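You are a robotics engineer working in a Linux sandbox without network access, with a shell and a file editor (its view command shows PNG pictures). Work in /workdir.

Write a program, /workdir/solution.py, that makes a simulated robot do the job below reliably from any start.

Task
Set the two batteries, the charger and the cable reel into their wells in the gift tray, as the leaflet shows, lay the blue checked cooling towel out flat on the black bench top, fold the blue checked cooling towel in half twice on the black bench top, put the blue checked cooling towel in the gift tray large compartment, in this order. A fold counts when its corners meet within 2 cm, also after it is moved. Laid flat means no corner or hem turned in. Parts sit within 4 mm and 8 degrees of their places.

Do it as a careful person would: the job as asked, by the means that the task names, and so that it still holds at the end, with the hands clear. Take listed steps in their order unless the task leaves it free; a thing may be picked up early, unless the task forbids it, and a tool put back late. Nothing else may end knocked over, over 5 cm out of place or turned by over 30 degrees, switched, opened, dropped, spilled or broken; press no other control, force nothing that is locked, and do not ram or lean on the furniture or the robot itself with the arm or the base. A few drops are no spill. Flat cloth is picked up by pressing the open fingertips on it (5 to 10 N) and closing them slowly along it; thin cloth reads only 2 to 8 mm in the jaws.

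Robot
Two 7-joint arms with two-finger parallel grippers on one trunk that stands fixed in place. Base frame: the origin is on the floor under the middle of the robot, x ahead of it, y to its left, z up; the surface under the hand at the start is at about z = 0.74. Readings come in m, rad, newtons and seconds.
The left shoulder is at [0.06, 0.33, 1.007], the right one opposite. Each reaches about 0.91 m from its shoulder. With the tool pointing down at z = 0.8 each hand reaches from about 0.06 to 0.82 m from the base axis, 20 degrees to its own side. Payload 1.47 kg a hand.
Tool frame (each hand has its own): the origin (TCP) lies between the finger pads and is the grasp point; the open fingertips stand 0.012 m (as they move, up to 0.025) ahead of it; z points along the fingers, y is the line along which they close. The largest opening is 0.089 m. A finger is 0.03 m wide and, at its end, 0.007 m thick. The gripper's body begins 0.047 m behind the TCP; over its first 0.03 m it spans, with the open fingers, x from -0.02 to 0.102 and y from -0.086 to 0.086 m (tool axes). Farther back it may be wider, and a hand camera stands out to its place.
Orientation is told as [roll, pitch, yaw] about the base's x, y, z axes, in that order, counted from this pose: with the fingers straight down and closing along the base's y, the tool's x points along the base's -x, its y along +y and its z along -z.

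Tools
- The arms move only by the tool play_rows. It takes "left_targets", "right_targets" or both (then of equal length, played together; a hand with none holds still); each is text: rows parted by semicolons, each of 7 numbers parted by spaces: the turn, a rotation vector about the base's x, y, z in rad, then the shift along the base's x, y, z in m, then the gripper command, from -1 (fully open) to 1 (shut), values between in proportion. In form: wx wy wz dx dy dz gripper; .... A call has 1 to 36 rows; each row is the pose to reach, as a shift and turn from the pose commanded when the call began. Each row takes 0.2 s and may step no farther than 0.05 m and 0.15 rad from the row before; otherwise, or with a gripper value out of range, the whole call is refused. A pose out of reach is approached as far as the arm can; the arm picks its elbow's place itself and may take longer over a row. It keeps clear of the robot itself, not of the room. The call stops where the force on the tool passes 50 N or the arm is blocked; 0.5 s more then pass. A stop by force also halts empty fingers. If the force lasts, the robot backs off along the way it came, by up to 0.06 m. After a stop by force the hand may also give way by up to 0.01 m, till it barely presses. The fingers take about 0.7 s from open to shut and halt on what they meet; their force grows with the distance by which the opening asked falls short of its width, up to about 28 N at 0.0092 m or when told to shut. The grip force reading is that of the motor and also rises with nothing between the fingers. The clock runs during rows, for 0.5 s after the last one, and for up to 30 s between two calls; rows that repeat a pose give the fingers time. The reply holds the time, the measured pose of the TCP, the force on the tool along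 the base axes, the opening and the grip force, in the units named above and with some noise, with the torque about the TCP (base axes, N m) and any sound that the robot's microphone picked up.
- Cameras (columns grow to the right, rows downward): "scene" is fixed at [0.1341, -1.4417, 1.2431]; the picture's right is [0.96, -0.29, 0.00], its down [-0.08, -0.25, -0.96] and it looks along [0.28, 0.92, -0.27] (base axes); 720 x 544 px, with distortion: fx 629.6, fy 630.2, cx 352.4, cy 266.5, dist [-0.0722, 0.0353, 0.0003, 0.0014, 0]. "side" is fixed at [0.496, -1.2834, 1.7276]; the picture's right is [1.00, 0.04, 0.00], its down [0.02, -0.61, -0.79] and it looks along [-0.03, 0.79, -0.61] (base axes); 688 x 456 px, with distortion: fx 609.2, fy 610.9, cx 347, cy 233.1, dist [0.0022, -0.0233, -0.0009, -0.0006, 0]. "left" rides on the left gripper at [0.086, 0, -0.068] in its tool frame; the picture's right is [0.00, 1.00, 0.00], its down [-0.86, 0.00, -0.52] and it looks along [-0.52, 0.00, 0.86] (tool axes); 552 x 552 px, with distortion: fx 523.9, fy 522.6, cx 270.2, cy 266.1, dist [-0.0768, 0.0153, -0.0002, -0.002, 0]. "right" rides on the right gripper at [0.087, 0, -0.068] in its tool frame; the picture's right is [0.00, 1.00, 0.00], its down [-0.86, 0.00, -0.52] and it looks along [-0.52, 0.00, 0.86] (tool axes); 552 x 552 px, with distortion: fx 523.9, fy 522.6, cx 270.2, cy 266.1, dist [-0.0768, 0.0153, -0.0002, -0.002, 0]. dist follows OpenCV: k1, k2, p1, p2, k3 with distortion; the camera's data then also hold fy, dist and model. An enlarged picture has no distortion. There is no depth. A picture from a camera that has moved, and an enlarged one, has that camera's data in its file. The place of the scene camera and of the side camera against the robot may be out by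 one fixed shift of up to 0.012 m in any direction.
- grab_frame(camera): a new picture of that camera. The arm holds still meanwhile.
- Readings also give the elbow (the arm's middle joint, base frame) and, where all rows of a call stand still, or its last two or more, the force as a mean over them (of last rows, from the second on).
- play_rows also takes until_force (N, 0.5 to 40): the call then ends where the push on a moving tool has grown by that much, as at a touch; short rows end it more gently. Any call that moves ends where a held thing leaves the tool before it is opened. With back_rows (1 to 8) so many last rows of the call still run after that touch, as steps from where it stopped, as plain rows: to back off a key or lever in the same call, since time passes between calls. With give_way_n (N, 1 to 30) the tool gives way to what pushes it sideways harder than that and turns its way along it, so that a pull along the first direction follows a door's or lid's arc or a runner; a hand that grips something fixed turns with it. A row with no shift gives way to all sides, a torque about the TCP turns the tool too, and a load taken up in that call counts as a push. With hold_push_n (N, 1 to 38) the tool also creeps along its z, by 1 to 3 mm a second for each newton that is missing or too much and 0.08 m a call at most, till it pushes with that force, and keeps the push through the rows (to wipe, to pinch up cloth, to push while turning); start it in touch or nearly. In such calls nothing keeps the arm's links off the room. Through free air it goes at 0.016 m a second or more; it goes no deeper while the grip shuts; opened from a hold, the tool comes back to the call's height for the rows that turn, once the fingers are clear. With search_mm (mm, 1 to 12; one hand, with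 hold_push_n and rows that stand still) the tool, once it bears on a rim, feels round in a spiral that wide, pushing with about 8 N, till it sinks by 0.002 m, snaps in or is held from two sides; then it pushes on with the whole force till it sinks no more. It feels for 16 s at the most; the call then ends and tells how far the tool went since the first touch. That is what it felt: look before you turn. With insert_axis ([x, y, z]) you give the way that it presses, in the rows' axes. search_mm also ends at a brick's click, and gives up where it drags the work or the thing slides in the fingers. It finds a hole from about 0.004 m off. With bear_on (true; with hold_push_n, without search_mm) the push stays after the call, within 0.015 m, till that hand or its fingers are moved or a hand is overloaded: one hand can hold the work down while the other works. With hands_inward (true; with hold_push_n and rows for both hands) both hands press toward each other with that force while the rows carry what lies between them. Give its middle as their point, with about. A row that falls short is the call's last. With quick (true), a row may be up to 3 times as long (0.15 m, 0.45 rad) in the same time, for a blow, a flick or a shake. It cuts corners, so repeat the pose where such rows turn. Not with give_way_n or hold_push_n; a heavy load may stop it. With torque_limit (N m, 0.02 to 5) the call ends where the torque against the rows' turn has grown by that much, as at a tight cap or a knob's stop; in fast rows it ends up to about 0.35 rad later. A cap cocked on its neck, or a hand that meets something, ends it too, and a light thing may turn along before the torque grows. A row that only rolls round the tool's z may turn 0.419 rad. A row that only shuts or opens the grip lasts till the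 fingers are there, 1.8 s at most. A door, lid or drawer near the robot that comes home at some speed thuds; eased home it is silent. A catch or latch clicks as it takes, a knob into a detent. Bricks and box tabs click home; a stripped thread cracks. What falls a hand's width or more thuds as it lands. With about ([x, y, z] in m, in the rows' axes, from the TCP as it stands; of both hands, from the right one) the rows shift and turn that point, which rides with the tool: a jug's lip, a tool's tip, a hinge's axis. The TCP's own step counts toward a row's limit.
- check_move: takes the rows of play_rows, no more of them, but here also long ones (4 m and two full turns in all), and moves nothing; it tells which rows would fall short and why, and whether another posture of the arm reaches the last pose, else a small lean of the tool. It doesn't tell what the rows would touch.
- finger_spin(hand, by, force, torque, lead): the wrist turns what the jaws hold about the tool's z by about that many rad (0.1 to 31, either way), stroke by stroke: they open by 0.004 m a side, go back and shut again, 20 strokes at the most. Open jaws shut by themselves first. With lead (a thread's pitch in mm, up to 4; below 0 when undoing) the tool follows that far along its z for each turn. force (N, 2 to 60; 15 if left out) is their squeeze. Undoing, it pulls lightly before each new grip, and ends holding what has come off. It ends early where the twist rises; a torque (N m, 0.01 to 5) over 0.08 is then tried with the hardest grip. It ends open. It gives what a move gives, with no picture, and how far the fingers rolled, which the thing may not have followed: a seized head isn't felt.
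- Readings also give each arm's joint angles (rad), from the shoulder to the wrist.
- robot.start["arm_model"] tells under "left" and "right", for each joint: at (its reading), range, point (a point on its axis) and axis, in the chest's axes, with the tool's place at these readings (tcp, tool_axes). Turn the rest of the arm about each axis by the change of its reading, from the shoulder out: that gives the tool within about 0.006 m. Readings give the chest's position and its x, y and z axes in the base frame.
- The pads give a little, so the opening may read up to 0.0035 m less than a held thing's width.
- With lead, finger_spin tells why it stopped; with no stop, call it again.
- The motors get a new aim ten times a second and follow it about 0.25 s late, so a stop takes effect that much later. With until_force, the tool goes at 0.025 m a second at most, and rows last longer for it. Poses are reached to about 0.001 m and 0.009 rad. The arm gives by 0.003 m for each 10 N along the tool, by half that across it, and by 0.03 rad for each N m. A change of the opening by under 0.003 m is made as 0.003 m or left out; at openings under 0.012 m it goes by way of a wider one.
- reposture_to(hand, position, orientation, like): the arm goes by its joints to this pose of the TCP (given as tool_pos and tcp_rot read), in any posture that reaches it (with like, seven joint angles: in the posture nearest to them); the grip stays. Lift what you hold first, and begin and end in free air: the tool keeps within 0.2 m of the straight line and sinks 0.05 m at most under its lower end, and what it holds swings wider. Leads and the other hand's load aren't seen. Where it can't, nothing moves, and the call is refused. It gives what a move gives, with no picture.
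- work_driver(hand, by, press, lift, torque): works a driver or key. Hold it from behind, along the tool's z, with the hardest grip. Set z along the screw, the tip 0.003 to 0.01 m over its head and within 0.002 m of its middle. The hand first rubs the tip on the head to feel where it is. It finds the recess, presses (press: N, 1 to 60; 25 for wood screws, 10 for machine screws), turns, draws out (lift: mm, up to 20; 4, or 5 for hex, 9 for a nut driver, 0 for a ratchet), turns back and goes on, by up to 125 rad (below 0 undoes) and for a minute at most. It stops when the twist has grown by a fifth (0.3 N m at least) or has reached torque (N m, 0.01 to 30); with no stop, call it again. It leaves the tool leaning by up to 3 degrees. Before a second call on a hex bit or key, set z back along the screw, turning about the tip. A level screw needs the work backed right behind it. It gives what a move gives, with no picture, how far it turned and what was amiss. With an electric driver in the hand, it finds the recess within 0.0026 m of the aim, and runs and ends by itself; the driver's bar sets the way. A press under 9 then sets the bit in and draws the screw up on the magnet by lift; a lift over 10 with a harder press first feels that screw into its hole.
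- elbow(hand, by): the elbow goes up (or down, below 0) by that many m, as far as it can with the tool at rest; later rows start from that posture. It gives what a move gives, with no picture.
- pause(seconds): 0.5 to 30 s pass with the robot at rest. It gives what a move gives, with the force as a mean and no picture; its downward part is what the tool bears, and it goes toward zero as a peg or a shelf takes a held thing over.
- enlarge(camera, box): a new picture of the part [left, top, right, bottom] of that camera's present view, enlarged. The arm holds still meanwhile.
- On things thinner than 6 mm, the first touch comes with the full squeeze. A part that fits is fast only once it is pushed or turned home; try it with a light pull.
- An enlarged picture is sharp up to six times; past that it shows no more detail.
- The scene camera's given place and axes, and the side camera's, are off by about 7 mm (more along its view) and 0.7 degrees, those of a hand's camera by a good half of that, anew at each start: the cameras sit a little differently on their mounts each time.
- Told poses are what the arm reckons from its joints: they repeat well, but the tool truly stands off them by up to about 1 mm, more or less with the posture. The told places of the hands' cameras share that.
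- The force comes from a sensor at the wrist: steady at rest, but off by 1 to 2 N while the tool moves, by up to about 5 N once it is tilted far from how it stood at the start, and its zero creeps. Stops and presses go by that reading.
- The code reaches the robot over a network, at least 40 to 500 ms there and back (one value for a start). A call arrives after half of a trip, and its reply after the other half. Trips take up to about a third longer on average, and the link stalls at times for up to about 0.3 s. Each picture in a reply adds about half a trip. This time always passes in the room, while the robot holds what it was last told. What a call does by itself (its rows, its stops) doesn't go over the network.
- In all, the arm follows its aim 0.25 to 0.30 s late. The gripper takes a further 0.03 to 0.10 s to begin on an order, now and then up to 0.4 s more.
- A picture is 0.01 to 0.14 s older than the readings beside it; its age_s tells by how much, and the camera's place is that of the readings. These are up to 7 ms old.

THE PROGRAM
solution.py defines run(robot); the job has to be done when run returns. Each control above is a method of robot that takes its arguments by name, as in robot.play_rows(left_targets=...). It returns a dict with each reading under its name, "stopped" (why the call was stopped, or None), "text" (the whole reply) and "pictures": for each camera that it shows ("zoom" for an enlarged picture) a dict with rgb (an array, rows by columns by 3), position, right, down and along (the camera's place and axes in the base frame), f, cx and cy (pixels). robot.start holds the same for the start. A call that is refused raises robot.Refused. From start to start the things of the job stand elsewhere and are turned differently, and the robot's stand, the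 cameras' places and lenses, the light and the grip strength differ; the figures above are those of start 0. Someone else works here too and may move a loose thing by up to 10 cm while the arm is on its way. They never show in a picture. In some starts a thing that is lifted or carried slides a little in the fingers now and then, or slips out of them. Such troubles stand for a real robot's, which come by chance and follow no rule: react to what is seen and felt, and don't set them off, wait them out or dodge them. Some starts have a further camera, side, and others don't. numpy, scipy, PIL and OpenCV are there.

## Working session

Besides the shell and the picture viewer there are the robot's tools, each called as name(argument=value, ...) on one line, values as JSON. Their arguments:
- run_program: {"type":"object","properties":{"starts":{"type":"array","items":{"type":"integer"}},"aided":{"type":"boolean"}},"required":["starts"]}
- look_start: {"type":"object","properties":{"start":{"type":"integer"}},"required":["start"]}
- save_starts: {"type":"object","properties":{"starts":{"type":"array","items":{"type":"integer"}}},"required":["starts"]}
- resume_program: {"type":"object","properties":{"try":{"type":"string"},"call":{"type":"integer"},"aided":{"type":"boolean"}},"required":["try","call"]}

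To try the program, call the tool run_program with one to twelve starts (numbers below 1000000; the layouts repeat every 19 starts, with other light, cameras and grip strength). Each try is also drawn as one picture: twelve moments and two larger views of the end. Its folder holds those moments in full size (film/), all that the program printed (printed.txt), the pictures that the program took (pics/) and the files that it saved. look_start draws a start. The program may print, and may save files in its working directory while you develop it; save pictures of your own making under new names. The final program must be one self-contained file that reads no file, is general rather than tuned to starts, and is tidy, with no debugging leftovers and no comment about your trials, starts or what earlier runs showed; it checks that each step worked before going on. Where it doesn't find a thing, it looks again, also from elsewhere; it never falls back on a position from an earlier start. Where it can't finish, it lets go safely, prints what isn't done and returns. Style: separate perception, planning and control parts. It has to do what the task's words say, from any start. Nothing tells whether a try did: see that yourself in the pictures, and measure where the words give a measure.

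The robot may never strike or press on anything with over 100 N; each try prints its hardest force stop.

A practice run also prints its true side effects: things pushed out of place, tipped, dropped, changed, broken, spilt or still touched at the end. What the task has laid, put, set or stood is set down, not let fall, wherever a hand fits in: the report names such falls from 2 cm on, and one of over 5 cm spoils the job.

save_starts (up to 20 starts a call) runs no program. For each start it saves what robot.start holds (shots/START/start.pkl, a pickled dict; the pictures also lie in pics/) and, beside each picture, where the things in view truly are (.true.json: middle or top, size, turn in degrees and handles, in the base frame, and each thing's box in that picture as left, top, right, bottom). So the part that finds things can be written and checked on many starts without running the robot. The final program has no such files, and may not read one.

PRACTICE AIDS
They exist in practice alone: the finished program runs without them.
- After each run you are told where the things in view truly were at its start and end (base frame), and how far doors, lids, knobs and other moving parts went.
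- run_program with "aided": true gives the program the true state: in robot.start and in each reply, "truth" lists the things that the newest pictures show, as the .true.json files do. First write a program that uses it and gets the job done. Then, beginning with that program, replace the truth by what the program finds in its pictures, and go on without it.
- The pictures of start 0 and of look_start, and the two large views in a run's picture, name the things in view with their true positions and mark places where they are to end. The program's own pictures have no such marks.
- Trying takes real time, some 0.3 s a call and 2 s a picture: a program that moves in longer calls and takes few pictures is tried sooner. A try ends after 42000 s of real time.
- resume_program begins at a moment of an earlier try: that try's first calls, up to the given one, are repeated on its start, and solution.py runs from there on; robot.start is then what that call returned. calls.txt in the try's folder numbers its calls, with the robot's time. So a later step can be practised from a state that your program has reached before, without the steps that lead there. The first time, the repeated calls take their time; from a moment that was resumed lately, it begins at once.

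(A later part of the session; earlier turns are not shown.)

```bash
cd /workdir/dev; cat b_cloth.py c_cloth.py
```

```text
# ---------------------------------------------------------------- perception: the towel

TOWEL_LONG, TOWEL_SHORT = 0.395, 0.295
CHECK = 0.03
CLOTH_Z = BENCH_Z + 0.001


def find_bench_edge(view):
    """How far ahead the bench begins, as told by the brown strip along its edge. None if that is not seen."""
    ahead = np.arange(0.12, 0.6, 0.002)
    x, y = np.meshgrid(ahead, view.on_level(view.middle, BENCH_Z)[0, 1] + np.linspace(-0.1, 0.1, 51), indexing="ij")
    points = np.dstack([x, y, np.full(x.shape, BENCH_Z)])
    red, _, blue = np.moveaxis(view.sample(points), -1, 0)
    brown = ndimage.uniform_filter1d(np.median((red - blue) / (red + blue + 10), axis=1), 3)
    ridge = (brown - np.maximum(np.roll(brown, 6), np.roll(brown, -6))) * (view.shows(points, 15).mean(axis=1) > 0.7)
    return ahead[ridge.argmax()] if ridge.max() > 0.05 else None


@dataclass(eq=False)
class Corner:
    """A corner of the towel's outline. `blunt` is how much of its tip is missing (m)."""
    p: np.ndarray
    inward: np.ndarray
    blunt: float = 0.0
    score: float = 0.0

    def gap_to(self, other):
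        return np.linalg.norm(self.p - other.p)


@dataclass
class Shape:
    """The four-sided figure that an outline follows, counter-clockwise from its near right corner.

    `ragged` is how far the outline strays from its sides, away from the corners."""
    corners: list
    ragged: float

    @property
    def points(self):
        return np.array([corner.p for corner in self.corners])

    @property
    def sides(self):
        return np.linalg.norm(np.roll(self.points, -1, axis=0) - self.points, axis=1)

    def misfit(self, depth, width):
        """How far its sides are from those of a rectangle that is this deep and this wide."""
        return np.abs(self.sides - [depth, width, depth, width]).max()


def fit_line(points):
    """A point on the best line through some points, its direction from first to last, and the scatter."""
    middle = points.mean(axis=0)
    _, spread, axes = np.linalg.svd(points - middle, full_matrices=False)
    return middle, axes[0] * np.sign(axes[0] @ (points[-1] - points[0])), spread[1] / math.sqrt(len(points))


def crossing(a, along_a, b, along_b):
    return a + along_a * ((b - a) @ left_of(along_b)) / (along_a @ left_of(along_b))


class Sheet:
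    """The towel as one picture shows it, mapped onto a level plane. `allowed` tells where it may lie."""
    SPACING = 0.002

    def __init__(self, view, allowed, z=CLOTH_Z):
        self.view, self.z = view, z
        middle = view.on_level(view.middle, z)[0]
        self.cell = max(np.linalg.norm(at_height(middle, z) - view.centre) / 480, 0.0005)
        self.origin = middle - 340 * self.cell
        grid = self.origin + self.cell * np.stack(np.meshgrid(np.arange(680), np.arange(680)), axis=-1)
        grid = np.dstack([grid, np.full(grid.shape[:2], z)])
        self.rgb = cv2.GaussianBlur(view.sample(grid), (0, 0), 0.8)
        self.known = view.shows(grid) & allowed(grid)
        self.blueness = (self.rgb[..., 2] - self.rgb[..., 0]) / (self.rgb[..., 2] + self.rgb[..., 0] + 20)
        self.mask = self._segment()
        self.area = self.mask.sum() * self.cell ** 2
        self.outline, self.sure = self._trace()

    def _segment(self):
        blue = self.known & (self.blueness > 0.17) & (self.rgb[..., 2] > 50)
        if blue.sum() < 100:
            return np.zeros_like(blue)
        light = self.rgb[..., 2]
        size = round(0.07 / self.cell) | 1
        near = cv2.dilate(blue.astype(np.uint8), np.ones((size, size))) > 0
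        ground = np.median(light[self.known & ~near]) if (self.known & ~near).any() else 40.0
        level = ground + 0.4 * (np.median(light[blue]) - ground)
        mask = self.known & near & ((light > level) | (self.blueness > 0.12) & (light > (level + ground) / 2))
        labels, count = ndimage.label(cv2.morphologyEx(mask.astype(np.uint8), cv2.MORPH_OPEN, np.ones((3, 3))))
        if not count:
            return np.zeros_like(blue)
        return ndimage.binary_fill_holes(labels == 1 + np.argmax(ndimage.sum(blue, labels, range(1, count + 1))))

    def _trace(self):
        """The outline, counter-clockwise at even spacing, and where it is not just the end of the view."""
        contours, _ = cv2.findContours(self.mask.astype(np.uint8), cv2.RETR_EXTERNAL, cv2.CHAIN_APPROX_NONE)
        if self.area < 4e-4:
            return np.zeros((0, 2)), np.zeros(0, bool)
        cells = max(contours, key=len).reshape(-1, 2)[::-1]
        points = self.origin + self.cell * ndimage.gaussian_filter1d(cells.astype(float), 1.0, axis=0, mode="wrap")
        run = np.concatenate([[0], np.cumsum(np.linalg.norm(np.diff(points, axis=0), axis=1))])
        at = np.arange(0, run[-1], self.SPACING)
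        outline = np.column_stack([np.interp(at, run, points[:, k]) for k in (0, 1)])
        return outline, self.value(cv2.erode(self.known.astype(np.uint8), np.ones((7, 7))), outline) > 0

    def value(self, image, points):
        cells = np.clip(np.round((np.asarray(points) - self.origin) / self.cell).astype(int), 0, len(image) - 1)
        return image[cells[..., 1], cells[..., 0]]

    def check_waves(self, p, first, second, size=CHECK):
        """The check's waves along two directions in a square patch: size near 1 where it lies flat and square."""
        steps = np.arange(0.002, 0.002 + size, 0.001) + 0.0005
        patch = self.value(self.blueness, p + steps[:, None, None] * first + steps[:, None] * second)
        patch = (patch - patch.mean()) / (patch.std() + 1e-3)
        wave = np.exp(-2j * math.pi * steps / CHECK)
        return 2.3 * np.array([(patch.mean(axis=1) * wave).mean(), (patch.mean(axis=0) * wave).mean()]) * math.sqrt(2)

    def corner_at(self, index, skip, span):
        """The corner formed by the outline's stretches before and after a point, if they are square."""
        lines = []
        for way in (1, -1):
            at = (index + way * np.arange(round(skip / self.SPACING), round(span / self.SPACING) + 1)) % len(self.outline)
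            if not self.sure[at].all():
                return None
            lines.append(fit_line(self.outline[at]))
        (a, first, rough_a), (b, second, rough_b) = lines
        skew = wrap(angle_of(second) - angle_of(first) - math.pi / 2)
        if abs(skew) > 0.4 or max(rough_a, rough_b) > 0.0015:
            return None
        p, inward = crossing(a, first, b, second), unit(first + second)
        score = np.abs(self.check_waves(p, first, second)).min() - 1.2 * abs(skew) - 250 * max(rough_a, rough_b)
        return Corner(p, inward, self.bluntness(p, inward), score)

    def bluntness(self, p, inward):
        offsets = self.outline - p
        return max(0.0, np.min(offsets[np.linalg.norm(offsets, axis=1) < 0.06] @ inward, initial=0.06))

    def corners(self):
        """The outline's square corners at which the check runs with both edges, best first."""
        count, found = len(self.outline), []
        if count < 60:
            return []
        before, after = self.outline - np.roll(self.outline, 15, axis=0), np.roll(self.outline, -15, axis=0) - self.outline
        turn = np.arctan2(before[:, 0] * after[:, 1] - before[:, 1] * after[:, 0], np.sum(before * after, axis=1))
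        for index in np.flatnonzero(turn > 0.7)[::2]:
            for skip, span, handicap in ((0.005, 0.03, 0.1), (0.006, 0.05, 0.0), (0.02, 0.06, 0.1)):
                corner = self.corner_at(index, skip, span)
                if corner and corner.blunt < 0.03:
                    found.append(replace(corner, score=corner.score - handicap))
        found.sort(key=lambda corner: -corner.score)
        best = []
        for corner in found:
            if corner.score > -0.2 and all(np.linalg.norm(corner.p - other.p) > 0.025 for other in best):
                best.append(corner)
        return best

    def tip_at(self, p):
        """The outline's point `p` as a corner that faces the cloth around it."""
        cloth = self.origin + self.cell * np.argwhere(self.mask)[::7, ::-1]
        return Corner(p, unit((cloth[np.linalg.norm(cloth - p, axis=1) < 0.05] - p).sum(axis=0)))

    def tip_farthest_from(self, p):
        tip = self.tip_at(self.outline[np.argmax(np.linalg.norm(self.outline - p, axis=1))])
        return next((corner for corner in self.corners if corner.score > 0.6 and corner.gap_to(tip) < 0.02), tip)

    def shape(self):
        """The four-sided figure that fits the outline, or None where that is nothing like a rectangle."""
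        if len(self.outline) < 60:
            return None
        box = cv2.minAreaRect(np.float32(self.outline * 1000))
        if self.area < 0.75e-6 * box[1][0] * box[1][1]:
            return None
        points = cv2.boxPoints(box).astype(float) / 1000
        points = points[np.argsort([angle_of(p - points.mean(axis=0)) for p in points])]
        for band in (0.04, 0.012, 0.006):
            lines, ragged = [], 0.0
            for a, b in zip(points, np.roll(points, -1, axis=0)):
                along, off = ((self.outline - a) @ np.column_stack([unit(b - a), left_of(unit(b - a))])).T
                beside = (along > 0.022) & (along < np.linalg.norm(b - a) - 0.022) & (off < 0.06)
                near = np.flatnonzero(beside & (np.abs(off) < band))
                if len(near) < 12:
                    return None
                lines.append(fit_line(self.outline[near[np.argsort(along[near])]])[:2])
                ragged = max(ragged, np.abs(off[beside]).max())
            points = np.array([crossing(*lines[k - 1], *lines[k]) for k in range(4)])
        inwards = [unit(lines[k][1] - lines[k - 1][1]) for k in range(4)]
        return Shape([Corner(p, inward, self.bluntness(p, inward)) for p, inward in zip(points, inwards)], ragged)


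# ---------------------------------------------------------------- planning: the towel

TIP_LEAD = fingertip_lead(0.0)
HANGING = math.hypot(TOWEL_LONG, TOWEL_SHORT)


@dataclass
class WorkArea:
    """The free part of the bench, left of the tray, where the towel is laid out with its long edges across."""
    edge: float
    tray: Tray

    @property
    def right(self):
        return self.tray.centre[1] + TRAY_HALF[1]

    @property
    def far(self):
        return self.edge + 0.03 + TOWEL_SHORT

    @property
    def middle(self):
        """As far from the tray and the leaflet as the right arm's reach allows."""
        x, y = SHOULDER["right"]
        in_reach = y + math.sqrt(max(0.68 ** 2 - (self.far - x) ** 2, 0.0)) + TOWEL_LONG / 2
        return max(np.clip(in_reach, self.right + 0.24, self.right + 0.33), 0.03)

    @property
    def centre(self):
        return np.array([self.far - TOWEL_SHORT / 2, self.middle])

    def shows_bench(self, view, points):
        """Which points on the bench are hidden by neither the tray nor the leaflet."""
        free = points[..., 0] > self.edge + 0.002
        for height in (0.0, 0.03, 0.1, 0.2):
            above = points + (view.centre - points) * height / (view.centre[2] - BENCH_Z)
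            free &= ~self.tray.covers(above, 0.004) if height < 0.05 else True
            free &= ~self.tray.in_leaflet_zone(above)
        return free


def tip_pose(hand, xy, height, yaw, lean=(0.0, 0.0), opening=0.0):
    """The pose that has the fingertips at this height over a spot on the bench."""
    tips = at_height(xy, BENCH_Z + height)
    pose = within_reach(hand, Pose(tips + TIP_LEAD * UP, yaw, lean, opening))
    return pose.but(p=tips - TIP_LEAD * pose.axes[:, 2])


def jaw_yaw(hand, direction, *stations):
    """The yaw that sets the jaws along a direction and leaves the wrist most play at the stations.

    A station is a spot and how far the hand will have turned by then."""
    middle = np.mean([middle_yaw(hand, xy) - turn for xy, turn in stations])
    return wrap(angle_of(direction) + math.pi / 2, middle, math.pi)


@dataclass
class Pinch:
    """A way to pick up cloth: the jaws' angle to the inward direction, their opening and how far in their middle is."""
    angle: float
    opening: float
    depth: float

    def yaw(self, hand, corner, *later):
        return jaw_yaw(hand, heading(angle_of(corner.inward) + self.angle), (corner.p, 0.0), *later)

    def pose(self, hand, corner, yaw):
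        return tip_pose(hand, corner.p + corner.inward * self.depth, 0.004, yaw, opening=self.opening)


PLEAT = Pinch(math.pi / 2, 0.05, 0.028)  # both fingers on the cloth: leaves little trace
LOOP = Pinch(0.0, 0.05, 0.007)  # one finger beyond the tip: lets the cloth turn over


def can_pinch(hand, corner, tray):
    pose = PLEAT.pose(hand, corner, PLEAT.yaw(hand, corner))
    return np.linalg.norm(pose.lean) < 0.1 and not tray.covers(pose.p, 0.04)


def side_by_side(xy, height, span, yaws):
    return {hand: tip_pose(hand, (xy[0], xy[1] + SIDE[hand] * span / 2), height, yaws[hand]) for hand in HANDS}


def as_paths(stations):
    return {hand: [poses[hand] for poses in stations] for hand in stations[0]}


def laying_line(start, end, length):
    """Places and heights along which a hanging cloth is laid down, dragging its lower end a little."""
    way = unit(end - start)
    return [(start, length + 0.03), (end - way * length, length - 0.01), (end - way * 0.03, 0.04), (end, 0.006)]


def edge_to_lift(sheet, area):
    """The two corners at the ends of the far long edge, by hand, if they are to be seen."""
    corners = [corner for corner in sheet.corners if corner.score > 0.6]
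    if sheet.shape and sheet.area > 0.8 * TOWEL_LONG * TOWEL_SHORT:
        corners += [corner for corner in sheet.shape.corners if corner.blunt < 0.02]
    for left, right in itertools.permutations(corners, 2):
        across = angle_of(left.p - right.p)
        if (abs(left.gap_to(right) - TOWEL_LONG + 0.02) < 0.04 and math.sin(across) > 0.3
                and left.inward @ heading(across + 2.36) > 0.9 and right.inward @ heading(across + 0.79) > 0.9
                and can_pinch("left", left, area.tray) and can_pinch("right", right, area.tray)):
            return {"left": left, "right": right}
    return None
```

```bash
cd /workdir/dev; cat e_cloth.py dbg2.py x3.py
```

```text
# ---------------------------------------------------------------- the job: handling cloth

class Slipped(Exception):
    """The towel is not where the hands expect it."""


class ClothHandler:
    """Sees, pinches, carries and releases the towel."""

    def __init__(self, bench):
        self.bench, self.arms, self.eyes = bench, bench.arms, bench.eyes
        self.area = WorkArea(bench.find_edge(), bench.tray)
        self.last_seen = self.area.centre + [0.1, 0.15]
        self.facing = {}

    def sheet(self, view, z=CLOTH_Z):
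        return Sheet(view, functools.partial(self.area.shows_bench, view), z)

    def view_from_above(self, hand, xy, distance):
        target = at_height(xy, BENCH_Z)
        yaws = (1.5 * math.pi, 0.5 * math.pi, math.pi) if hand == "left" else (-0.5 * math.pi, -math.pi)
        poses = [viewpoint(hand, target, distance, yaw, self.bench.tray, tilt=0.45) for yaw in yaws]
        pose = next(filter(None, poses), None)
        if pose:
            self.arms.travel({hand: pose}, clear=0.86)
        return self.sheet(self.eyes.look(hand))

    def survey(self, distance=0.52):
        """The whole towel as seen from above; it is searched for where it is not in its last place."""
        self.bench.park("right")
        shifts = itertools.product((0.0, 0.25), (0.0, 0.3, -0.3))
        for xy in [self.last_seen] + [self.area.centre + shift for shift in shifts]:
            for _ in range(3):
                sheet = self.view_from_above("left", xy, distance)
                if sheet.area < 0.003:
                    break
                aim, xy = xy, (sheet.outline.min(axis=0) + sheet.outline.max(axis=0)) / 2
                if np.linalg.norm(xy - aim) < 0.05:
                    break
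            if sheet.area > 0.003:
                self.last_seen = xy
                return sheet
        raise Unfinished("the towel was not found")

    def hover_over(self, pinch, corners, yaws):
        """Brings open hands over their corners and returns these as seen from there."""
        self.arms.travel({hand: pinch.pose(hand, corner, yaws[hand]).shifted(0.075 * UP).but(opening=FULL_OPENING)
                          for hand, corner in corners.items()}, clear=0.86)
        seen = {}
        for hand, corner in corners.items():
            sheet = self.sheet(self.eyes.look(hand))
            if not len(sheet.outline) or np.linalg.norm(sheet.outline - corner.p, axis=1).min() > 0.022:
                raise Slipped
            seen[hand] = next((new for new in sheet.corners if new.score > 0.4 and new.gap_to(corner) < 0.015
                               and new.inward @ corner.inward > 0.9), corner)
            note("hover", hand, _D.n - 1, corner.p, (seen[hand].p - corner.p) * 1000, seen[hand].blunt * 1000, seen[hand].score)
        return seen

    def take(self, pinch, corners, later=None):
        """Picks up corners. `later` may name, by hand, a spot where it will go and its turn by then."""
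        arms = self.arms
        yaws = {hand: pinch.yaw(hand, corner, *([later[hand]] if later else [])) for hand, corner in corners.items()}
        corners = self.hover_over(pinch, corners, yaws)
        poses = {hand: pinch.pose(hand, corner, yaws[hand]) for hand, corner in corners.items()}
        arms.move({hand: [pose.shifted(0.02 * UP), pose] for hand, pose in poses.items()}, step=0.02)
        arms.move({hand: arms.pose[hand] for hand in corners}, settle=1, hold_push_n=7)
        draw = math.cos(pinch.angle) * (pinch.opening - 0.01) / 2  # keeps an inner finger where it is
        arms.move({hand: arms.pose[hand].shifted(at_height(corner.inward * draw, 0.0)).but(opening=0.01)
                   for hand, corner in corners.items()}, jaw=0.007, hold_push_n=7)
        arms.move({hand: arms.pose[hand].shifted(0.002 * UP) for hand in corners})
        arms.move({hand: arms.pose[hand].but(opening=0.0) for hand in corners})
        note("pinched", *[arms.opening(hand) * 1000 for hand in corners])
        self.carry({hand: arms.pose[hand].shifted(0.03 * UP) for hand in corners})
        self.facing.update({hand: yaws[hand] - angle_of(corner.inward) for hand, corner in corners.items()})
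        return corners

    def yaw_for(self, hand, inward):
        """The yaw at which the cloth leaves the hand in the given direction."""
        return wrap(inward + self.facing[hand], middle_yaw(hand, self.area.centre))

    def holds(self, hand):
        return self.arms.pose[hand].opening == 0 and self.arms.opening(hand) > 0.0004

    def carry(self, paths, step=0.03, **options):
        """Moves hands that hold the towel, and sees that they still do."""
        stopped = self.arms.move(paths, step=step, **options)
        if stopped or not all(map(self.holds, paths)):
            note("slipped", *[self.arms.opening(hand) * 1000 for hand in paths])
            raise Slipped

    def release(self, *hands, opening=0.05):
        arms = self.arms
        arms.move({hand: arms.pose[hand].but(opening=opening) for hand in hands}, jaw=0.012)
        arms.move({hand: arms.pose[hand].at_z(max(arms.pose[hand].p[2], 0.85)) for hand in hands})

    def put_down(self):
        """Lays whatever the hands still hold down in the work area and lets it go."""
        arms, area = self.arms, self.area
        holding = list(filter(self.holds, HANDS))
        for hand in set(HANDS) - set(holding[:1]):
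            self.release(hand)
            self.bench.park(hand)
        for hand in holding[:1]:
            now = arms.pose[hand]
            line = laying_line(area.centre - [0.06, 0.0], area.centre + [0.14, 0.0], 0.2)
            stations = [(now.p[:2], HANGING), (line[0][0], HANGING), *line]
            arms.move({hand: [tip_pose(hand, xy, max(height, 0.03), now.yaw) for xy, height in stations]}, step=0.03)
            self.release(hand)
            self.last_seen = area.centre

    def stroke(self, hand, corner, layers=1):
        """Brushes outward over a corner with closed fingers, just clear of the cloth, to turn its tip back out."""
        yaw = jaw_yaw(hand, corner.inward, (corner.p, 0.0))
        start, end = (tip_pose(hand, corner.p + corner.inward * depth, 0.0015 + 0.002 * layers, yaw)
                      for depth in (0.035, -0.02))
        self.arms.travel({hand: start.shifted(0.03 * UP)}, clear=0.84)
        self.arms.move({hand: [start, end]}, step=0.01)
        self.arms.move({hand: end.at_z(0.84)})


# ---------------------------------------------------------------- the job: laying the towel out flat

class Spreader:
    """Gets two corners of a long edge into the hands and lays the towel out from them."""

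    def __init__(self, cloth):
        self.cloth, self.arms, self.area = cloth, cloth.arms, cloth.area

    def lay_flat(self):
        """Returns the towel's shape once it lies flat in the work area."""
        stroked = False
        for _ in range(3):
            sheet = self.cloth.survey()
            shape = sheet.shape
            note("survey", _D.n - 1, sheet.area / TOWEL_LONG / TOWEL_SHORT,
                 shape and (shape.sides * 1000, shape.ragged * 1000, [c.blunt * 1000 for c in shape.corners]))
            if shape and shape.misfit(TOWEL_SHORT, TOWEL_LONG) < 0.012 and shape.ragged < 0.009:
                turned_in = [corner for corner in shape.corners if corner.blunt > 0.007]
                if not turned_in and np.linalg.norm(shape.points.mean(axis=0) - self.area.centre) < 0.05:
                    return shape
                if turned_in and not stroked:
                    for corner in turned_in:
                        self.cloth.stroke("left" if corner.p[1] > shape.points[:, 1].mean() else "right", corner)
                    stroked = True
                    continue
            stroked = False
            try:
                corners = edge_to_lift(sheet, self.area)
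                if corners:
                    self.cloth.take(PLEAT, corners)
                    self.lay_out()
                else:
                    self.untangle(sheet)
            except Slipped:
                self.cloth.put_down()
        raise Unfinished("the towel does not lie flat")

    def draw_taut(self, xy, slant):
        """Lifts the towel clear in both hands and draws them apart. Returns their distance and their yaws."""
        arms, cloth, height = self.arms, self.cloth, TOWEL_SHORT + 0.05
        span = min(np.linalg.norm(arms.pose["left"].p - arms.pose["right"].p) - 0.015, 0.4)
        yaws = {hand: cloth.yaw_for(hand, -SIDE[hand] * (math.pi / 2 + slant)) for hand in HANDS}
        inward = at_height(unit((arms.pose["left"].p - arms.pose["right"].p)[:2]) * 0.01, 0.0)
        cloth.carry({hand: within_reach(hand, arms.pose[hand].at_z(0.92).shifted(-SIDE[hand] * inward)) for hand in HANDS})
        cloth.carry(side_by_side(xy, height, span - 0.02, yaws), settle=2)
        slack = arms.force("right")[1] - arms.force("left")[1]
        while span < HANGING:
            cloth.carry(side_by_side(xy, height, span, yaws), settle=2)
            note("  span", span, arms.force("right")[1] - arms.force("left")[1] - slack)
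            if arms.force("right")[1] - arms.force("left")[1] - slack > 1.0:
                break
            span += 0.008
        return span - 0.008, yaws

    def lay_out(self):
        """Lays the towel down from the corners in both hands. False, with both held, if they are no neighbours."""
        area, cloth = self.area, self.cloth
        span, yaws = self.draw_taut((area.edge + 0.1, area.middle), math.pi / 4)
        if span > 0.39:
            return False
        line = laying_line(np.array([area.edge - 0.015, area.middle]), np.array([area.far - 0.02, area.middle]), 0.275)
        cloth.carry(as_paths([side_by_side(xy, height, span, yaws) for xy, height in line]))
        cloth.release(*HANDS)
        cloth.last_seen = area.centre
        return True

    def lay_triangle(self):
        """Lays the towel down folded along the diagonal that the hands hold, which shows its other two corners."""
        area, y = self.area, max(self.area.right + 0.29, 0.05)
        span, yaws = self.draw_taut((area.edge + 0.2, y), 0.0)
        line = laying_line(np.array([area.edge + 0.31, y]), np.array([area.edge + 0.04, y]), 0.23)
        self.cloth.carry(as_paths([side_by_side(xy, max(height, 0.012), span, yaws) for xy, height in line]))

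    def untangle(self, sheet):
        """Hangs the towel from one corner, which shows another. With no corner to be seen, any tip will do."""
        cloth, area = self.cloth, self.area
        corner = next((c for c in sheet.corners if c.score > 1.0 and can_pinch("left", c, area.tray)), None)
        middle = sheet.outline.mean(axis=0)
        tips = sorted(sheet.outline[::10], key=lambda p: -np.linalg.norm(p - middle))
        first = corner or next(tip for tip in map(sheet.tip_at, tips) if can_pinch("left", tip, area.tray))
        cloth.take(PLEAT, {"left": first})
        self.trail()
        if corner:
            self.take_second_corner()
        else:
            cloth.release("left")

    def trail(self):
        """Hangs the towel from the left hand and lays it down lengthwise, its far end toward the right hand."""
        now, area, yaw = self.arms.pose["left"], self.area, self.cloth.yaw_for("left", -math.pi / 2)
        start = np.array([area.edge + 0.2, max(area.right + 0.08, -0.12)])
        line = laying_line(start, start + [0.0, HANGING + 0.02], HANGING - 0.03)
        self.cloth.carry({"left": [tip_pose("left", now.p[:2], 0.2, now.yaw), tip_pose("left", (start[0], now.p[1]), 0.45, yaw)]
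                          + [tip_pose("left", xy, max(height, 0.02), yaw) for xy, height in line]})
        self.cloth.last_seen = start + [0.0, HANGING / 2]

    def take_second_corner(self):
        """With one corner in the left hand, the right takes corners until the two hold a long edge."""
        cloth, arms = self.cloth, self.arms
        for _ in range(2):
            held = arms.pose["left"].p[:2]
            sheet = cloth.view_from_above("right", (self.area.edge + 0.19, held[1] - 0.32), 0.46)
            if not len(sheet.outline):
                raise Slipped
            note("second", _D.n - 1, [(c.score, np.linalg.norm(c.p - held)) for c in sheet.corners if c.score > 0.3])
            neighbours = [c for c in sheet.corners if c.score > 0.8 and 0.31 < np.linalg.norm(c.p - held) < 0.385
                          and c.inward @ unit(held - c.p) > 0.3 and can_pinch("right", c, self.area.tray)]
            cloth.take(PLEAT, {"right": neighbours[0] if neighbours else sheet.tip_farthest_from(held)})
            if neighbours and self.lay_out():
                return
            self.lay_triangle()
            cloth.release("right")
        cloth.release("left")


# ---- debug layer (not in the final file)
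import time, pickle
T0 = time.time()
np.set_printoptions(precision=3, suppress=True, linewidth=200)
def _fmt(x):
    if isinstance(x, (float, np.floating)): return "%.3f" % x
    if isinstance(x, (tuple, list)): return "(" + " ".join(_fmt(v) for v in x) + ")"
    return str(x)
def note(*a):
    with open("log.txt", "a") as f: f.write(" ".join(_fmt(x) for x in a) + "\n")
class _D: n = 0; calls = 0; truth = None; arms = None; area = None
_take0 = Arms._take
def _take(s, r): _D.arms = s; _take0(s, r)
Arms._take = _take
_move0 = Arms.move
def _move(s, paths, **k):
    r = _move0(s, paths, **k)
    for h, p in paths.items():
        g = p if isinstance(p, Pose) else list(p)[-1]
        if not r and 'hold_push_n' not in k and (np.linalg.norm(g.p - s.pose[h].p) > 0.009 or g.turn_to(s.pose[h]) > 0.05):
            note('SHORT', h, g.p, g.yaw, g.lean, s.pose[h].p, s.pose[h].yaw, s.pose[h].lean, s.reading[h + '_joint angles'])
    if r and 'changed by as much' not in r: note('STOP', r, s.reading['clock'], *[s.pose[h].p for h in paths])
    return r
Arms.move = _move
def _look(s, hand):
    r = s.robot.grab_frame(camera=hand)
    pic = dict(r['pictures'][hand]); pic['truth'] = _D.truth = r.get('truth'); pic['mount'] = s.mount[hand]
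    if _D.area: pic['area'] = (_D.area.edge, _D.area.tray.centre, _D.area.tray.yaw)
    pic['pose'] = {h: vars(p) for h, p in _D.arms.pose.items()}
    pickle.dump(pic, open('snap_%03d_%s.pkl' % (_D.n, hand), 'wb')); _D.n += 1
    return View(pic, s.mount[hand])
Eyes.look = _look
def trace(cls, *names):
    for name in names:
        def wrapped(*a, _f=getattr(cls, name), _n=name, **k):
            r = _f(*a, **k)
            d = (r.p, r.yaw, r.misfit * 1000) if isinstance(r, Part) else r if isinstance(r, (bool, float, type(None), np.bool_)) else type(r).__name__
            note('<', _n, 'snap', _D.n, 't %.0f real %.0f' % (_D.arms.reading['clock'], time.time() - T0), d)
            return r
        setattr(cls, name, wrapped)
_fm = fit_mount
def fit_mount(s):
    m, e = _fm(s); note('mount', s[0][1].kind.name, (m * 1000).round(1), e.round(1)); return m, e
trace(Bench, 'get_to_know')
trace(PartSetter, 'try_to_set')
def check_held(e, tray, old, o):
    ts = [t for t in _D.truth or [] if e.kind.name in t['name']]
    t = min(ts, key=lambda t: np.linalg.norm(t['centre'] - e.p), default=None)
    note('held', e.kind.name[:3], _D.n - 1, t and ((t['centre'] - e.p) * 1000).round(1), t and t['tilt'], 'o', o, 'tray', ((tray.centre - old.centre) * 1000).round(1), tray.quality)
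STILL = 1.0
def towel_truth():
    t = [t for t in _D.truth or [] if 'towel' in t['name']]
    return t and (str(np.array(t[0]['own_corners']).round(3).tolist()).replace(' ', ''), t[0].get('lies_open'))
def resumed_bench(robot):
    """Rebuilds the program's state at a resumed moment from /workdir/dev/state."""
    b = Bench(robot)
    for h, sg in (('left', 1), ('right', -1)):
        j = robot.start[h + '_joint angles']
        b.arms.pose[h].yaw = wrap(b.arms.pose[h].yaw, angle_of(wrist_offset(h, b.arms.pose[h])) + sg * (math.pi + j[6]))
        if b.arms.opening(h) < 0.012 and robot.start[h + '_grip_force'] > 10: b.arms.pose[h].opening = 0.
    return b
trace(ClothHandler, 'stroke')
trace(Spreader, 'lay_out', 'lay_triangle', 'trail')
_sv = ClothHandler.survey
def _survey(s, *a, **k):
    _D.area = s.area
    r = _sv(s, *a, **k); note('truth', *(towel_truth() or [])); return r
ClothHandler.survey = _survey
def zoom(a, h, box=(176, 270, 376, 470)):
    r = a.robot.enlarge(camera=h, box=list(box))
    pic = dict(r['pictures']['zoom']); pic['truth'] = _D.truth = r.get('truth')
    pickle.dump(pic, open('snap_%03d_z%s.pkl' % (_D.n, h[0]), 'wb')); _D.n += 1
def run(robot):
    b = Bench(robot)
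    try:
        b.get_to_know()
        PartSetter(b).set_all()
        pickle.dump((b.tray.centre, b.tray.yaw, b.eyes.mount), open('state.pkl', 'wb'))
        c = ClothHandler(b); note('edge', c.area.edge, c.area.middle)
        Spreader(c).lay_flat()
    except Unfinished as e:
        note(e); c.survey()
```

```bash
cd /workdir/dev; cat e_parts.py; cat b_tray.py
```

```text
# ---------------------------------------------------------------- the job: getting to know the bench

class Unfinished(Exception):
    """A step that could not be done."""


class Bench:
    """The robot at the bench, and what it has seen there."""

    def __init__(self, robot):
        self.arms, self.eyes = Arms(robot), Eyes(robot)
        self.tray = None
        self.parts = []

    def park(self, hand):
        self.arms.travel({hand: parking_pose(hand)}, clear=0.9)
        self.arms.straighten(hand)

    def look_at(self, hand, xy, distance):
        """A picture of a spot on the bench from above, or None where the arm cannot take one."""
        target = at_height(xy, BENCH_Z)
        pose = (viewpoint(hand, target, distance, SIDE[hand] * math.pi, self.tray)
                or viewpoint(hand, target, distance, middle_yaw(hand, target), self.tray))
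        if pose is None:
            return None
        if self.arms.pose[hand].opening == 0:
            pose.opening = 0.0
        self.arms.travel({hand: pose}, clear=0.86)
        return self.eyes.look(hand)

    def locate_tray(self):
        """Searches for the tray, then measures it from straight above."""
        spots = [] if self.tray is None else [self.tray.centre]
        for xy in spots + [(0.5, -0.3), (0.65, -0.3), (0.5, -0.55), (0.5, -0.05), (0.35, -0.3)]:
            view = self.look_at("right", xy, 0.55)
            tray = view and find_tray(view)
            view = tray and self.look_at("right", tray.centre + [0.0, -0.02], 0.45)
            tray = view and find_tray(view)
            if tray:
                self.tray = tray
                return
        raise Unfinished("the gift tray was not found")

    def find_edge(self):
        """How far ahead the bench begins."""
        for xy in ((0.35, 0.0), (0.45, -0.1), (0.3, 0.1)):
            view = self.look_at("right", xy, 0.45)
            edge = view and find_bench_edge(view)
            if edge:
                return edge
        raise Unfinished("the bench's edge was not found")

    def note_parts(self, view, kinds=(BATTERY, CHARGER, REEL)):
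        seen = [part for kind in kinds for part in find_parts(view, kind, self.tray)]
        self.parts = seen + [old for old in self.parts if all(old.gap_to(new) > 0.025 for new in seen)]
        return seen

    def search_parts(self, enough):
        """Looks over the bench, nearer and nearer, until `enough` holds for the parts seen."""
        near = [(-0.12, -0.08), (-0.12, 0.17), (-0.08, 0.4), (-0.1, -0.25), (0.0, 0.0), (0.12, 0.45), (-0.15, 0.62)]
        for distance, shift in ((0.5, (0.0, 0.0)), (0.36, (-0.04, 0.1)), (0.42, (0.05, -0.06))):
            for spot in near:
                if enough(self.parts):
                    return True
                view = self.look_at("right", self.tray.points(at_height(np.add(spot, shift), 0.0)), distance)
                if view:
                    self.note_parts(view)
        return enough(self.parts)

    def calibrate(self, hand):
        """Finds how a hand's camera sits on its mount, from several views of one resting part."""
        for _ in range(3):
            plans = [(calibration_poses(hand, part.p, self.tray), part) for part in self.parts if part.kind is not CHARGER]
            poses, part = max(plans, key=lambda plan: len(plan[0]) + 0.5 * (plan[1].kind is REEL), default=([], None))
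            sightings = []
            for pose in poses:
                self.arms.travel({hand: pose}, clear=0.86)
                view = self.eyes.look(hand)
                seen = [new for new in self.note_parts(view, [part.kind]) if new.gap_to(part) < 0.03]
                sightings += [(view.picture, new) for new in seen[:1]]
            if len(sightings) < max(2, len(poses) - 2):
                self.parts = [other for other in self.parts if other is not part]
                continue
            mount, misfits = fit_mount(sightings)
            if np.median(misfits) < 1.0 and misfits.max() < 3.0:
                self.eyes.mount[hand] = mount
                return

    def get_to_know(self):
        self.park("left")
        self.locate_tray()
        self.search_parts(lambda parts: len(parts) >= len(WELLS))
        self.calibrate("right")
        self.park("right")
        self.calibrate("left")
        self.park("left")
        self.locate_tray()


# ---------------------------------------------------------------- the job: parts into their wells

class PartSetter:
    """Sets the parts into their wells with the right hand."""
    hand = "right"

    def __init__(self, bench):
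        self.bench, self.arms, self.eyes = bench, bench.arms, bench.eyes
        self.filled = []

    def set_all(self):
        for well in WELLS:
            if not any(self.try_to_set(well) for _ in range(8)):
                raise Unfinished("the %s is not in its well" % well[0].name)
            self.filled.append(well)

    def try_to_set(self, well):
        part = self.hover_over(well[0])
        held = part and self.pick_up(part)
        return bool(held) and self.insert(held, well, part) and self.is_seated(well)

    def loose(self, parts, kind):
        seats = [self.bench.tray.seat(well) for well in self.filled]
        return [part for part in parts if part.kind is kind and all(part.gap_to(seat) > 0.015 for seat in seats)]

    def hover_over(self, kind):
        """Brings the open hand just above a loose part and returns the part once it is seen at rest there."""
        bench, part = self.bench, None
        for _ in range(10):
            if part is None:
                if not bench.search_parts(lambda parts: self.loose(parts, kind)):
                    raise Unfinished("the %s was not found" % kind.name)
                part, lift = self.loose(bench.parts, kind)[0], 0.07
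            grasp = grasp_pose(self.hand, part, bench.tray, bench.parts)
            self.arms.travel({self.hand: grasp.shifted(lift * UP).but(opening=FULL_OPENING)}, clear=grasp.p[2] + lift)
            view = self.eyes.look(self.hand)
            bench.parts = [other for other in bench.parts if other is not part]
            seen = min(self.loose(bench.note_parts(view, [kind]), kind), key=part.gap_to, default=None)
            if seen and lift < 0.05 and seen.gap_to(part) < 0.002:
                return pointed_right_way(view, seen)
            lift = 0.04 if seen and seen.gap_to(part) < 0.02 else 0.07
            part = seen
        return None

    def pick_up(self, part):
        """Grips and lifts a part. Returns it as it hangs in the hand, or None."""
        arms, hand, kind = self.arms, self.hand, part.kind
        grasp = grasp_pose(hand, part, self.bench.tray, self.bench.parts)
        grasp.yaw = wrap(grasp.yaw, arms.pose[hand].yaw, math.pi)
        arms.move({hand: grasp.shifted(0.026 * UP)})
        if arms.move({hand: grasp}, step=0.004, until_force=5):
            arms.move({hand: arms.pose[hand].shifted(0.0015 * UP)})
        if arms.pose[hand].p[2] < grasp.p[2] + 0.005:
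            arms.move({hand: arms.pose[hand].but(opening=max(kind.width - 0.02, 0.0))}, jaw=0.012, settle=1)
            before = arms.pose[hand]
            if self.holds(kind):
                arms.move({hand: before.shifted(CARRY_LIFT * UP)}, step=0.025)
            if self.holds(kind):
                self.bench.parts = [other for other in self.bench.parts if other.gap_to(part) > 0.02]
                return carried(replace(part, yaw=before.yaw) if kind is REEL else part, before, arms.pose[hand])
        self.let_go(kind, 0.06)
        return None

    def holds(self, kind):
        return -0.006 < self.arms.opening(self.hand) - kind.width < 0.004

    def let_go(self, kind, rise):
        arms, hand = self.arms, self.hand
        arms.move({hand: arms.pose[hand].but(opening=max(arms.opening(hand), kind.width) + 0.005)}, jaw=0.1, settle=1)
        arms.move({hand: arms.pose[hand].shifted(rise * UP)}, step=0.02)

    def lower(self, goal):
        """Lowers the held part until something is touched. Returns how far above the goal that was."""
        arms, hand = self.arms, self.hand
        arms.move({hand: goal.at_z(min(goal.p[2] + 0.018, arms.pose[hand].p[2]))}, step=0.02)
        arms.move({hand: goal}, step=0.003, until_force=3.5)
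        return arms.pose[hand].p[2] - goal.p[2]

    def insert(self, held, well, origin):
        """Carries the held part to its well and lets it in. A part that will not go in is put back."""
        arms, hand, bench, kind = self.arms, self.hand, self.bench, held.kind
        at, tray_moved = arms.pose[hand], False
        for aside in (0.0, 0.0025, -0.0025):
            arms.travel({hand: pose_to_set(hand, at, held, bench.tray.seat(well)).at_z(at.p[2])}, clear=at.p[2])
            tray = refine_tray(self.eyes.look(hand), bench.tray, 0.005)
            check_held(carried(held, at, arms.pose[hand]), tray, bench.tray, arms.opening(hand))
            tray_moved = tray.quality < 0.13
            if tray_moved or not self.holds(kind):
                break
            bench.tray = replace(bench.tray, centre=bench.tray.centre + (tray.seat(well).p - bench.tray.seat(well).p)[:2])
            goal = pose_to_set(hand, at, held, tray.seat(well).nudged(aside, 0, 0, 0, 0))
            short = self.lower(goal.at_z(WELL_RIM + 0.001 + fingertip_lead(kind.width)))
            note("lowered", short * 1000, arms.force(hand))
            if short < 0.002 and self.holds(kind):
                self.let_go(kind, 0.025)
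                return True
            arms.move({hand: arms.pose[hand].at_z(at.p[2])}, step=0.02)
        if self.holds(kind):
            goal = pose_to_set(hand, at, held, origin)
            arms.travel({hand: goal.at_z(at.p[2])}, clear=at.p[2])
            self.lower(goal)
            bench.parts.append(origin)
        self.let_go(kind, 0.06)
        if tray_moved:
            bench.locate_tray()
        return False

    def is_seated(self, well):
        """Feels the top of the part under the hand: one that rests on the brackets stands too high."""
        arms, hand = self.arms, self.hand
        top = TRAY_FLOOR + well[0].height + fingertip_lead(0.0)
        arms.move({hand: arms.pose[hand].but(opening=0.0)})
        error = self.lower(arms.pose[hand].at_z(top - 0.004)) - 0.004
        arms.move({hand: arms.pose[hand].at_z(0.83)})
        note("seated", error * 1000)
        return abs(error) < 0.002


# ---------------------------------------------------------------- perception: the tray

TRAY_HALF = np.array([0.125, 0.15])
TRAY_FLOOR, TRAY_RIM, WELL_RIM = BENCH_Z + 0.004, BENCH_Z + 0.03, BENCH_Z + 0.015
DIVIDER_Y, WELLS_Y = -0.0505, -0.0995
# The leaflet's order: each part, its well's place in the row, and the way its marked end points.
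WELLS = ((BATTERY, -0.094, math.pi / 2), (BATTERY, -0.052, math.pi / 2),
         (CHARGER, 0.008, -math.pi / 2), (REEL, 0.08, math.pi / 2))


def wall_edges(walls):
    """Points on both edges of the walls' light tops, with the level normals toward the top.

    A wall is given by the two ends of its middle line, its top's width and its height."""
    points, normals = [], []
    for a, b, width, z in walls:
        a, b = np.array(a), np.array(b)
        for xy, side in itertools.product(np.linspace(a, b, max(2, round(np.linalg.norm(b - a) / 0.004))), (-1, 1)):
            normals.append(at_height(side * left_of(unit(b - a)), 0.0))
            points.append(at_height(xy, z) - normals[-1] * width / 2)
    return np.array(points), np.array(normals)


def tray_walls():
    x, y = TRAY_HALF - 0.0015
    return ([((at, -0.135), (at, 0.135), 0.003, TRAY_RIM) for at in (-x, x)]
            + [((-0.11, at), (0.11, at), 0.003, TRAY_RIM) for at in (-y, DIVIDER_Y, y)])


def well_walls():
    walls = []
    for (kind, at, _), side, end in itertools.product(WELLS, (-1, 1), (-1, 1)):
        x, y = kind.width / 2, kind.length / 2
        walls += [((at + side * (x + 0.0027), WELLS_Y + end * 0.016),
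                   (at + side * (x + 0.0027), WELLS_Y + end * (y - 0.001)), 0.0012, WELL_RIM),
                  ((at + side * 0.002, WELLS_Y + end * (y + 0.0027)),
                   (at + side * x, WELLS_Y + end * (y + 0.0027)), 0.0012, WELL_RIM)]
    return walls


TRAY_EDGES = wall_edges(tray_walls() + well_walls())


@dataclass
class Tray:
    """Where the tray stands. Its x axis runs along the row of wells, away from the robot."""
    centre: np.ndarray
    yaw: float
    quality: float = 0.0

    def points(self, local):
        return at_height(self.centre, 0.0) + np.asarray(local) @ Rotation.from_rotvec(self.yaw * UP).as_matrix().T

    def local(self, points):
        along = heading(self.yaw)
        return (np.asarray(points)[..., :2] - self.centre) @ np.column_stack([along, left_of(along)])

    def covers(self, points, margin=0.0):
        return np.all(np.abs(self.local(points)) < TRAY_HALF + margin, axis=-1)

    def in_leaflet_zone(self, points):
        """Which points lie in the space behind the tray where the leaflet leans on its stand."""
        x, y = np.moveaxis(self.local(points), -1, 0)
        height = np.asarray(points)[..., 2] - BENCH_Z
        return (x > 0.135 + 0.25 * height) & (y < 0.38) & (height < 0.3)

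    def seat(self, well):
        """A part as it should sit in its well."""
        kind, at, yaw = well
        return Part(kind, self.points([at, WELLS_Y, TRAY_FLOOR + kind.height / 2]), self.yaw + yaw)


def refine_tray(view, tray, reach):
    """The tray's pose, up to `reach` off the given one, that puts its edges on those of the picture."""
    local, normals = TRAY_EDGES
    step = reach / 20
    offsets = np.arange(-44, 45) * step
    probes = tray.points(local[:, None] + offsets[:, None] * normals[:, None])
    seen = view.shows(probes[:, 24:65:20]).all(axis=1)
    if min(np.abs(normals[seen]).sum(axis=0)[:2]) < 8:
        return replace(tray, quality=0.0)
    light = np.log(view.rgb.mean(axis=2) + 25)
    slope = ndimage.gaussian_filter1d(view.sample(probes[seen], light), max(1.0, 0.0003 / step), axis=1, order=1)
    slope /= np.abs(slope).max(axis=1, keepdims=True) + 0.003
    local, normals = local[seen], normals[seen]
    pivot = local[:, :2].mean(axis=0)
    arms = local[:, :2] - pivot
    levers = np.column_stack([normals[:, :2], (normals[:, 1] * arms[:, 0] - normals[:, 0] * arms[:, 1]) / 0.2])
    best = np.zeros(3)
    for spacing, count in ((2.0, 10), (0.3, 6)):
        trials = best + spacing * np.array(list(itertools.product(range(-count, count + 1), repeat=3)))
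        at = np.clip(44 + trials @ levers.T, 0, 87.99)
        low, rows = at.astype(int), np.arange(len(levers))
        scores = (slope[rows, low] * (1 + low - at) + slope[rows, low + 1] * (at - low)).mean(axis=1)
        best = trials[scores.argmax()]
    turn = best[2] * step / 0.2
    shift = best[:2] * step - turn * left_of(pivot)
    return Tray(tray.points(at_height(shift, 0.0))[:2], tray.yaw + turn, float(scores.max()))


def find_tray(view):
    """Searches a picture for the tray's light rim and divider. None if it is not there."""
    cell, half = 0.003, 130
    middle = view.on_level(view.middle, TRAY_RIM)[0]
    grid = np.stack(np.meshgrid(*[(np.arange(2 * half + 1) - half) * cell] * 2, indexing="ij"), axis=-1) + middle
    grid = np.dstack([grid, np.full(grid.shape[:2], TRAY_RIM)])
    light = cv2.GaussianBlur(view.sample(grid, np.log(cv2.blur(view.rgb.mean(axis=2), (3, 3)) + 25)), (0, 0), 0.7)
    slopes = [np.clip(np.gradient(light, axis=k), -0.08, 0.08) * view.shows(grid, 8) for k in (0, 1)]
    local, normals = wall_edges(tray_walls())
    outer = np.sum(normals[:, :2] * local[:, :2], axis=1) < 0
    local, normals = local[outer], normals[outer]
    best = (0.035 * len(local), None)
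    for yaw in np.arange(-0.6, 0.61, 0.025):
        turned = Tray(np.zeros(2), yaw)
        cells = tuple(np.round(turned.points(local)[:, :2] / cell).astype(int).T + 70)
        score = 0.0
        for k in (0, 1):
            kernel = np.zeros((141, 141), np.float32)
            np.add.at(kernel, cells, turned.points(normals)[:, k])
            score = score + cv2.filter2D(slopes[k].astype(np.float32), -1, kernel, borderType=cv2.BORDER_CONSTANT)
        if score.max() > best[0]:
            best = (score.max(), Tray(grid[np.unravel_index(score.argmax(), score.shape)][:2], yaw))
    return best[1] and refine_tray(view, refine_tray(view, best[1], 0.01), 0.005)
```

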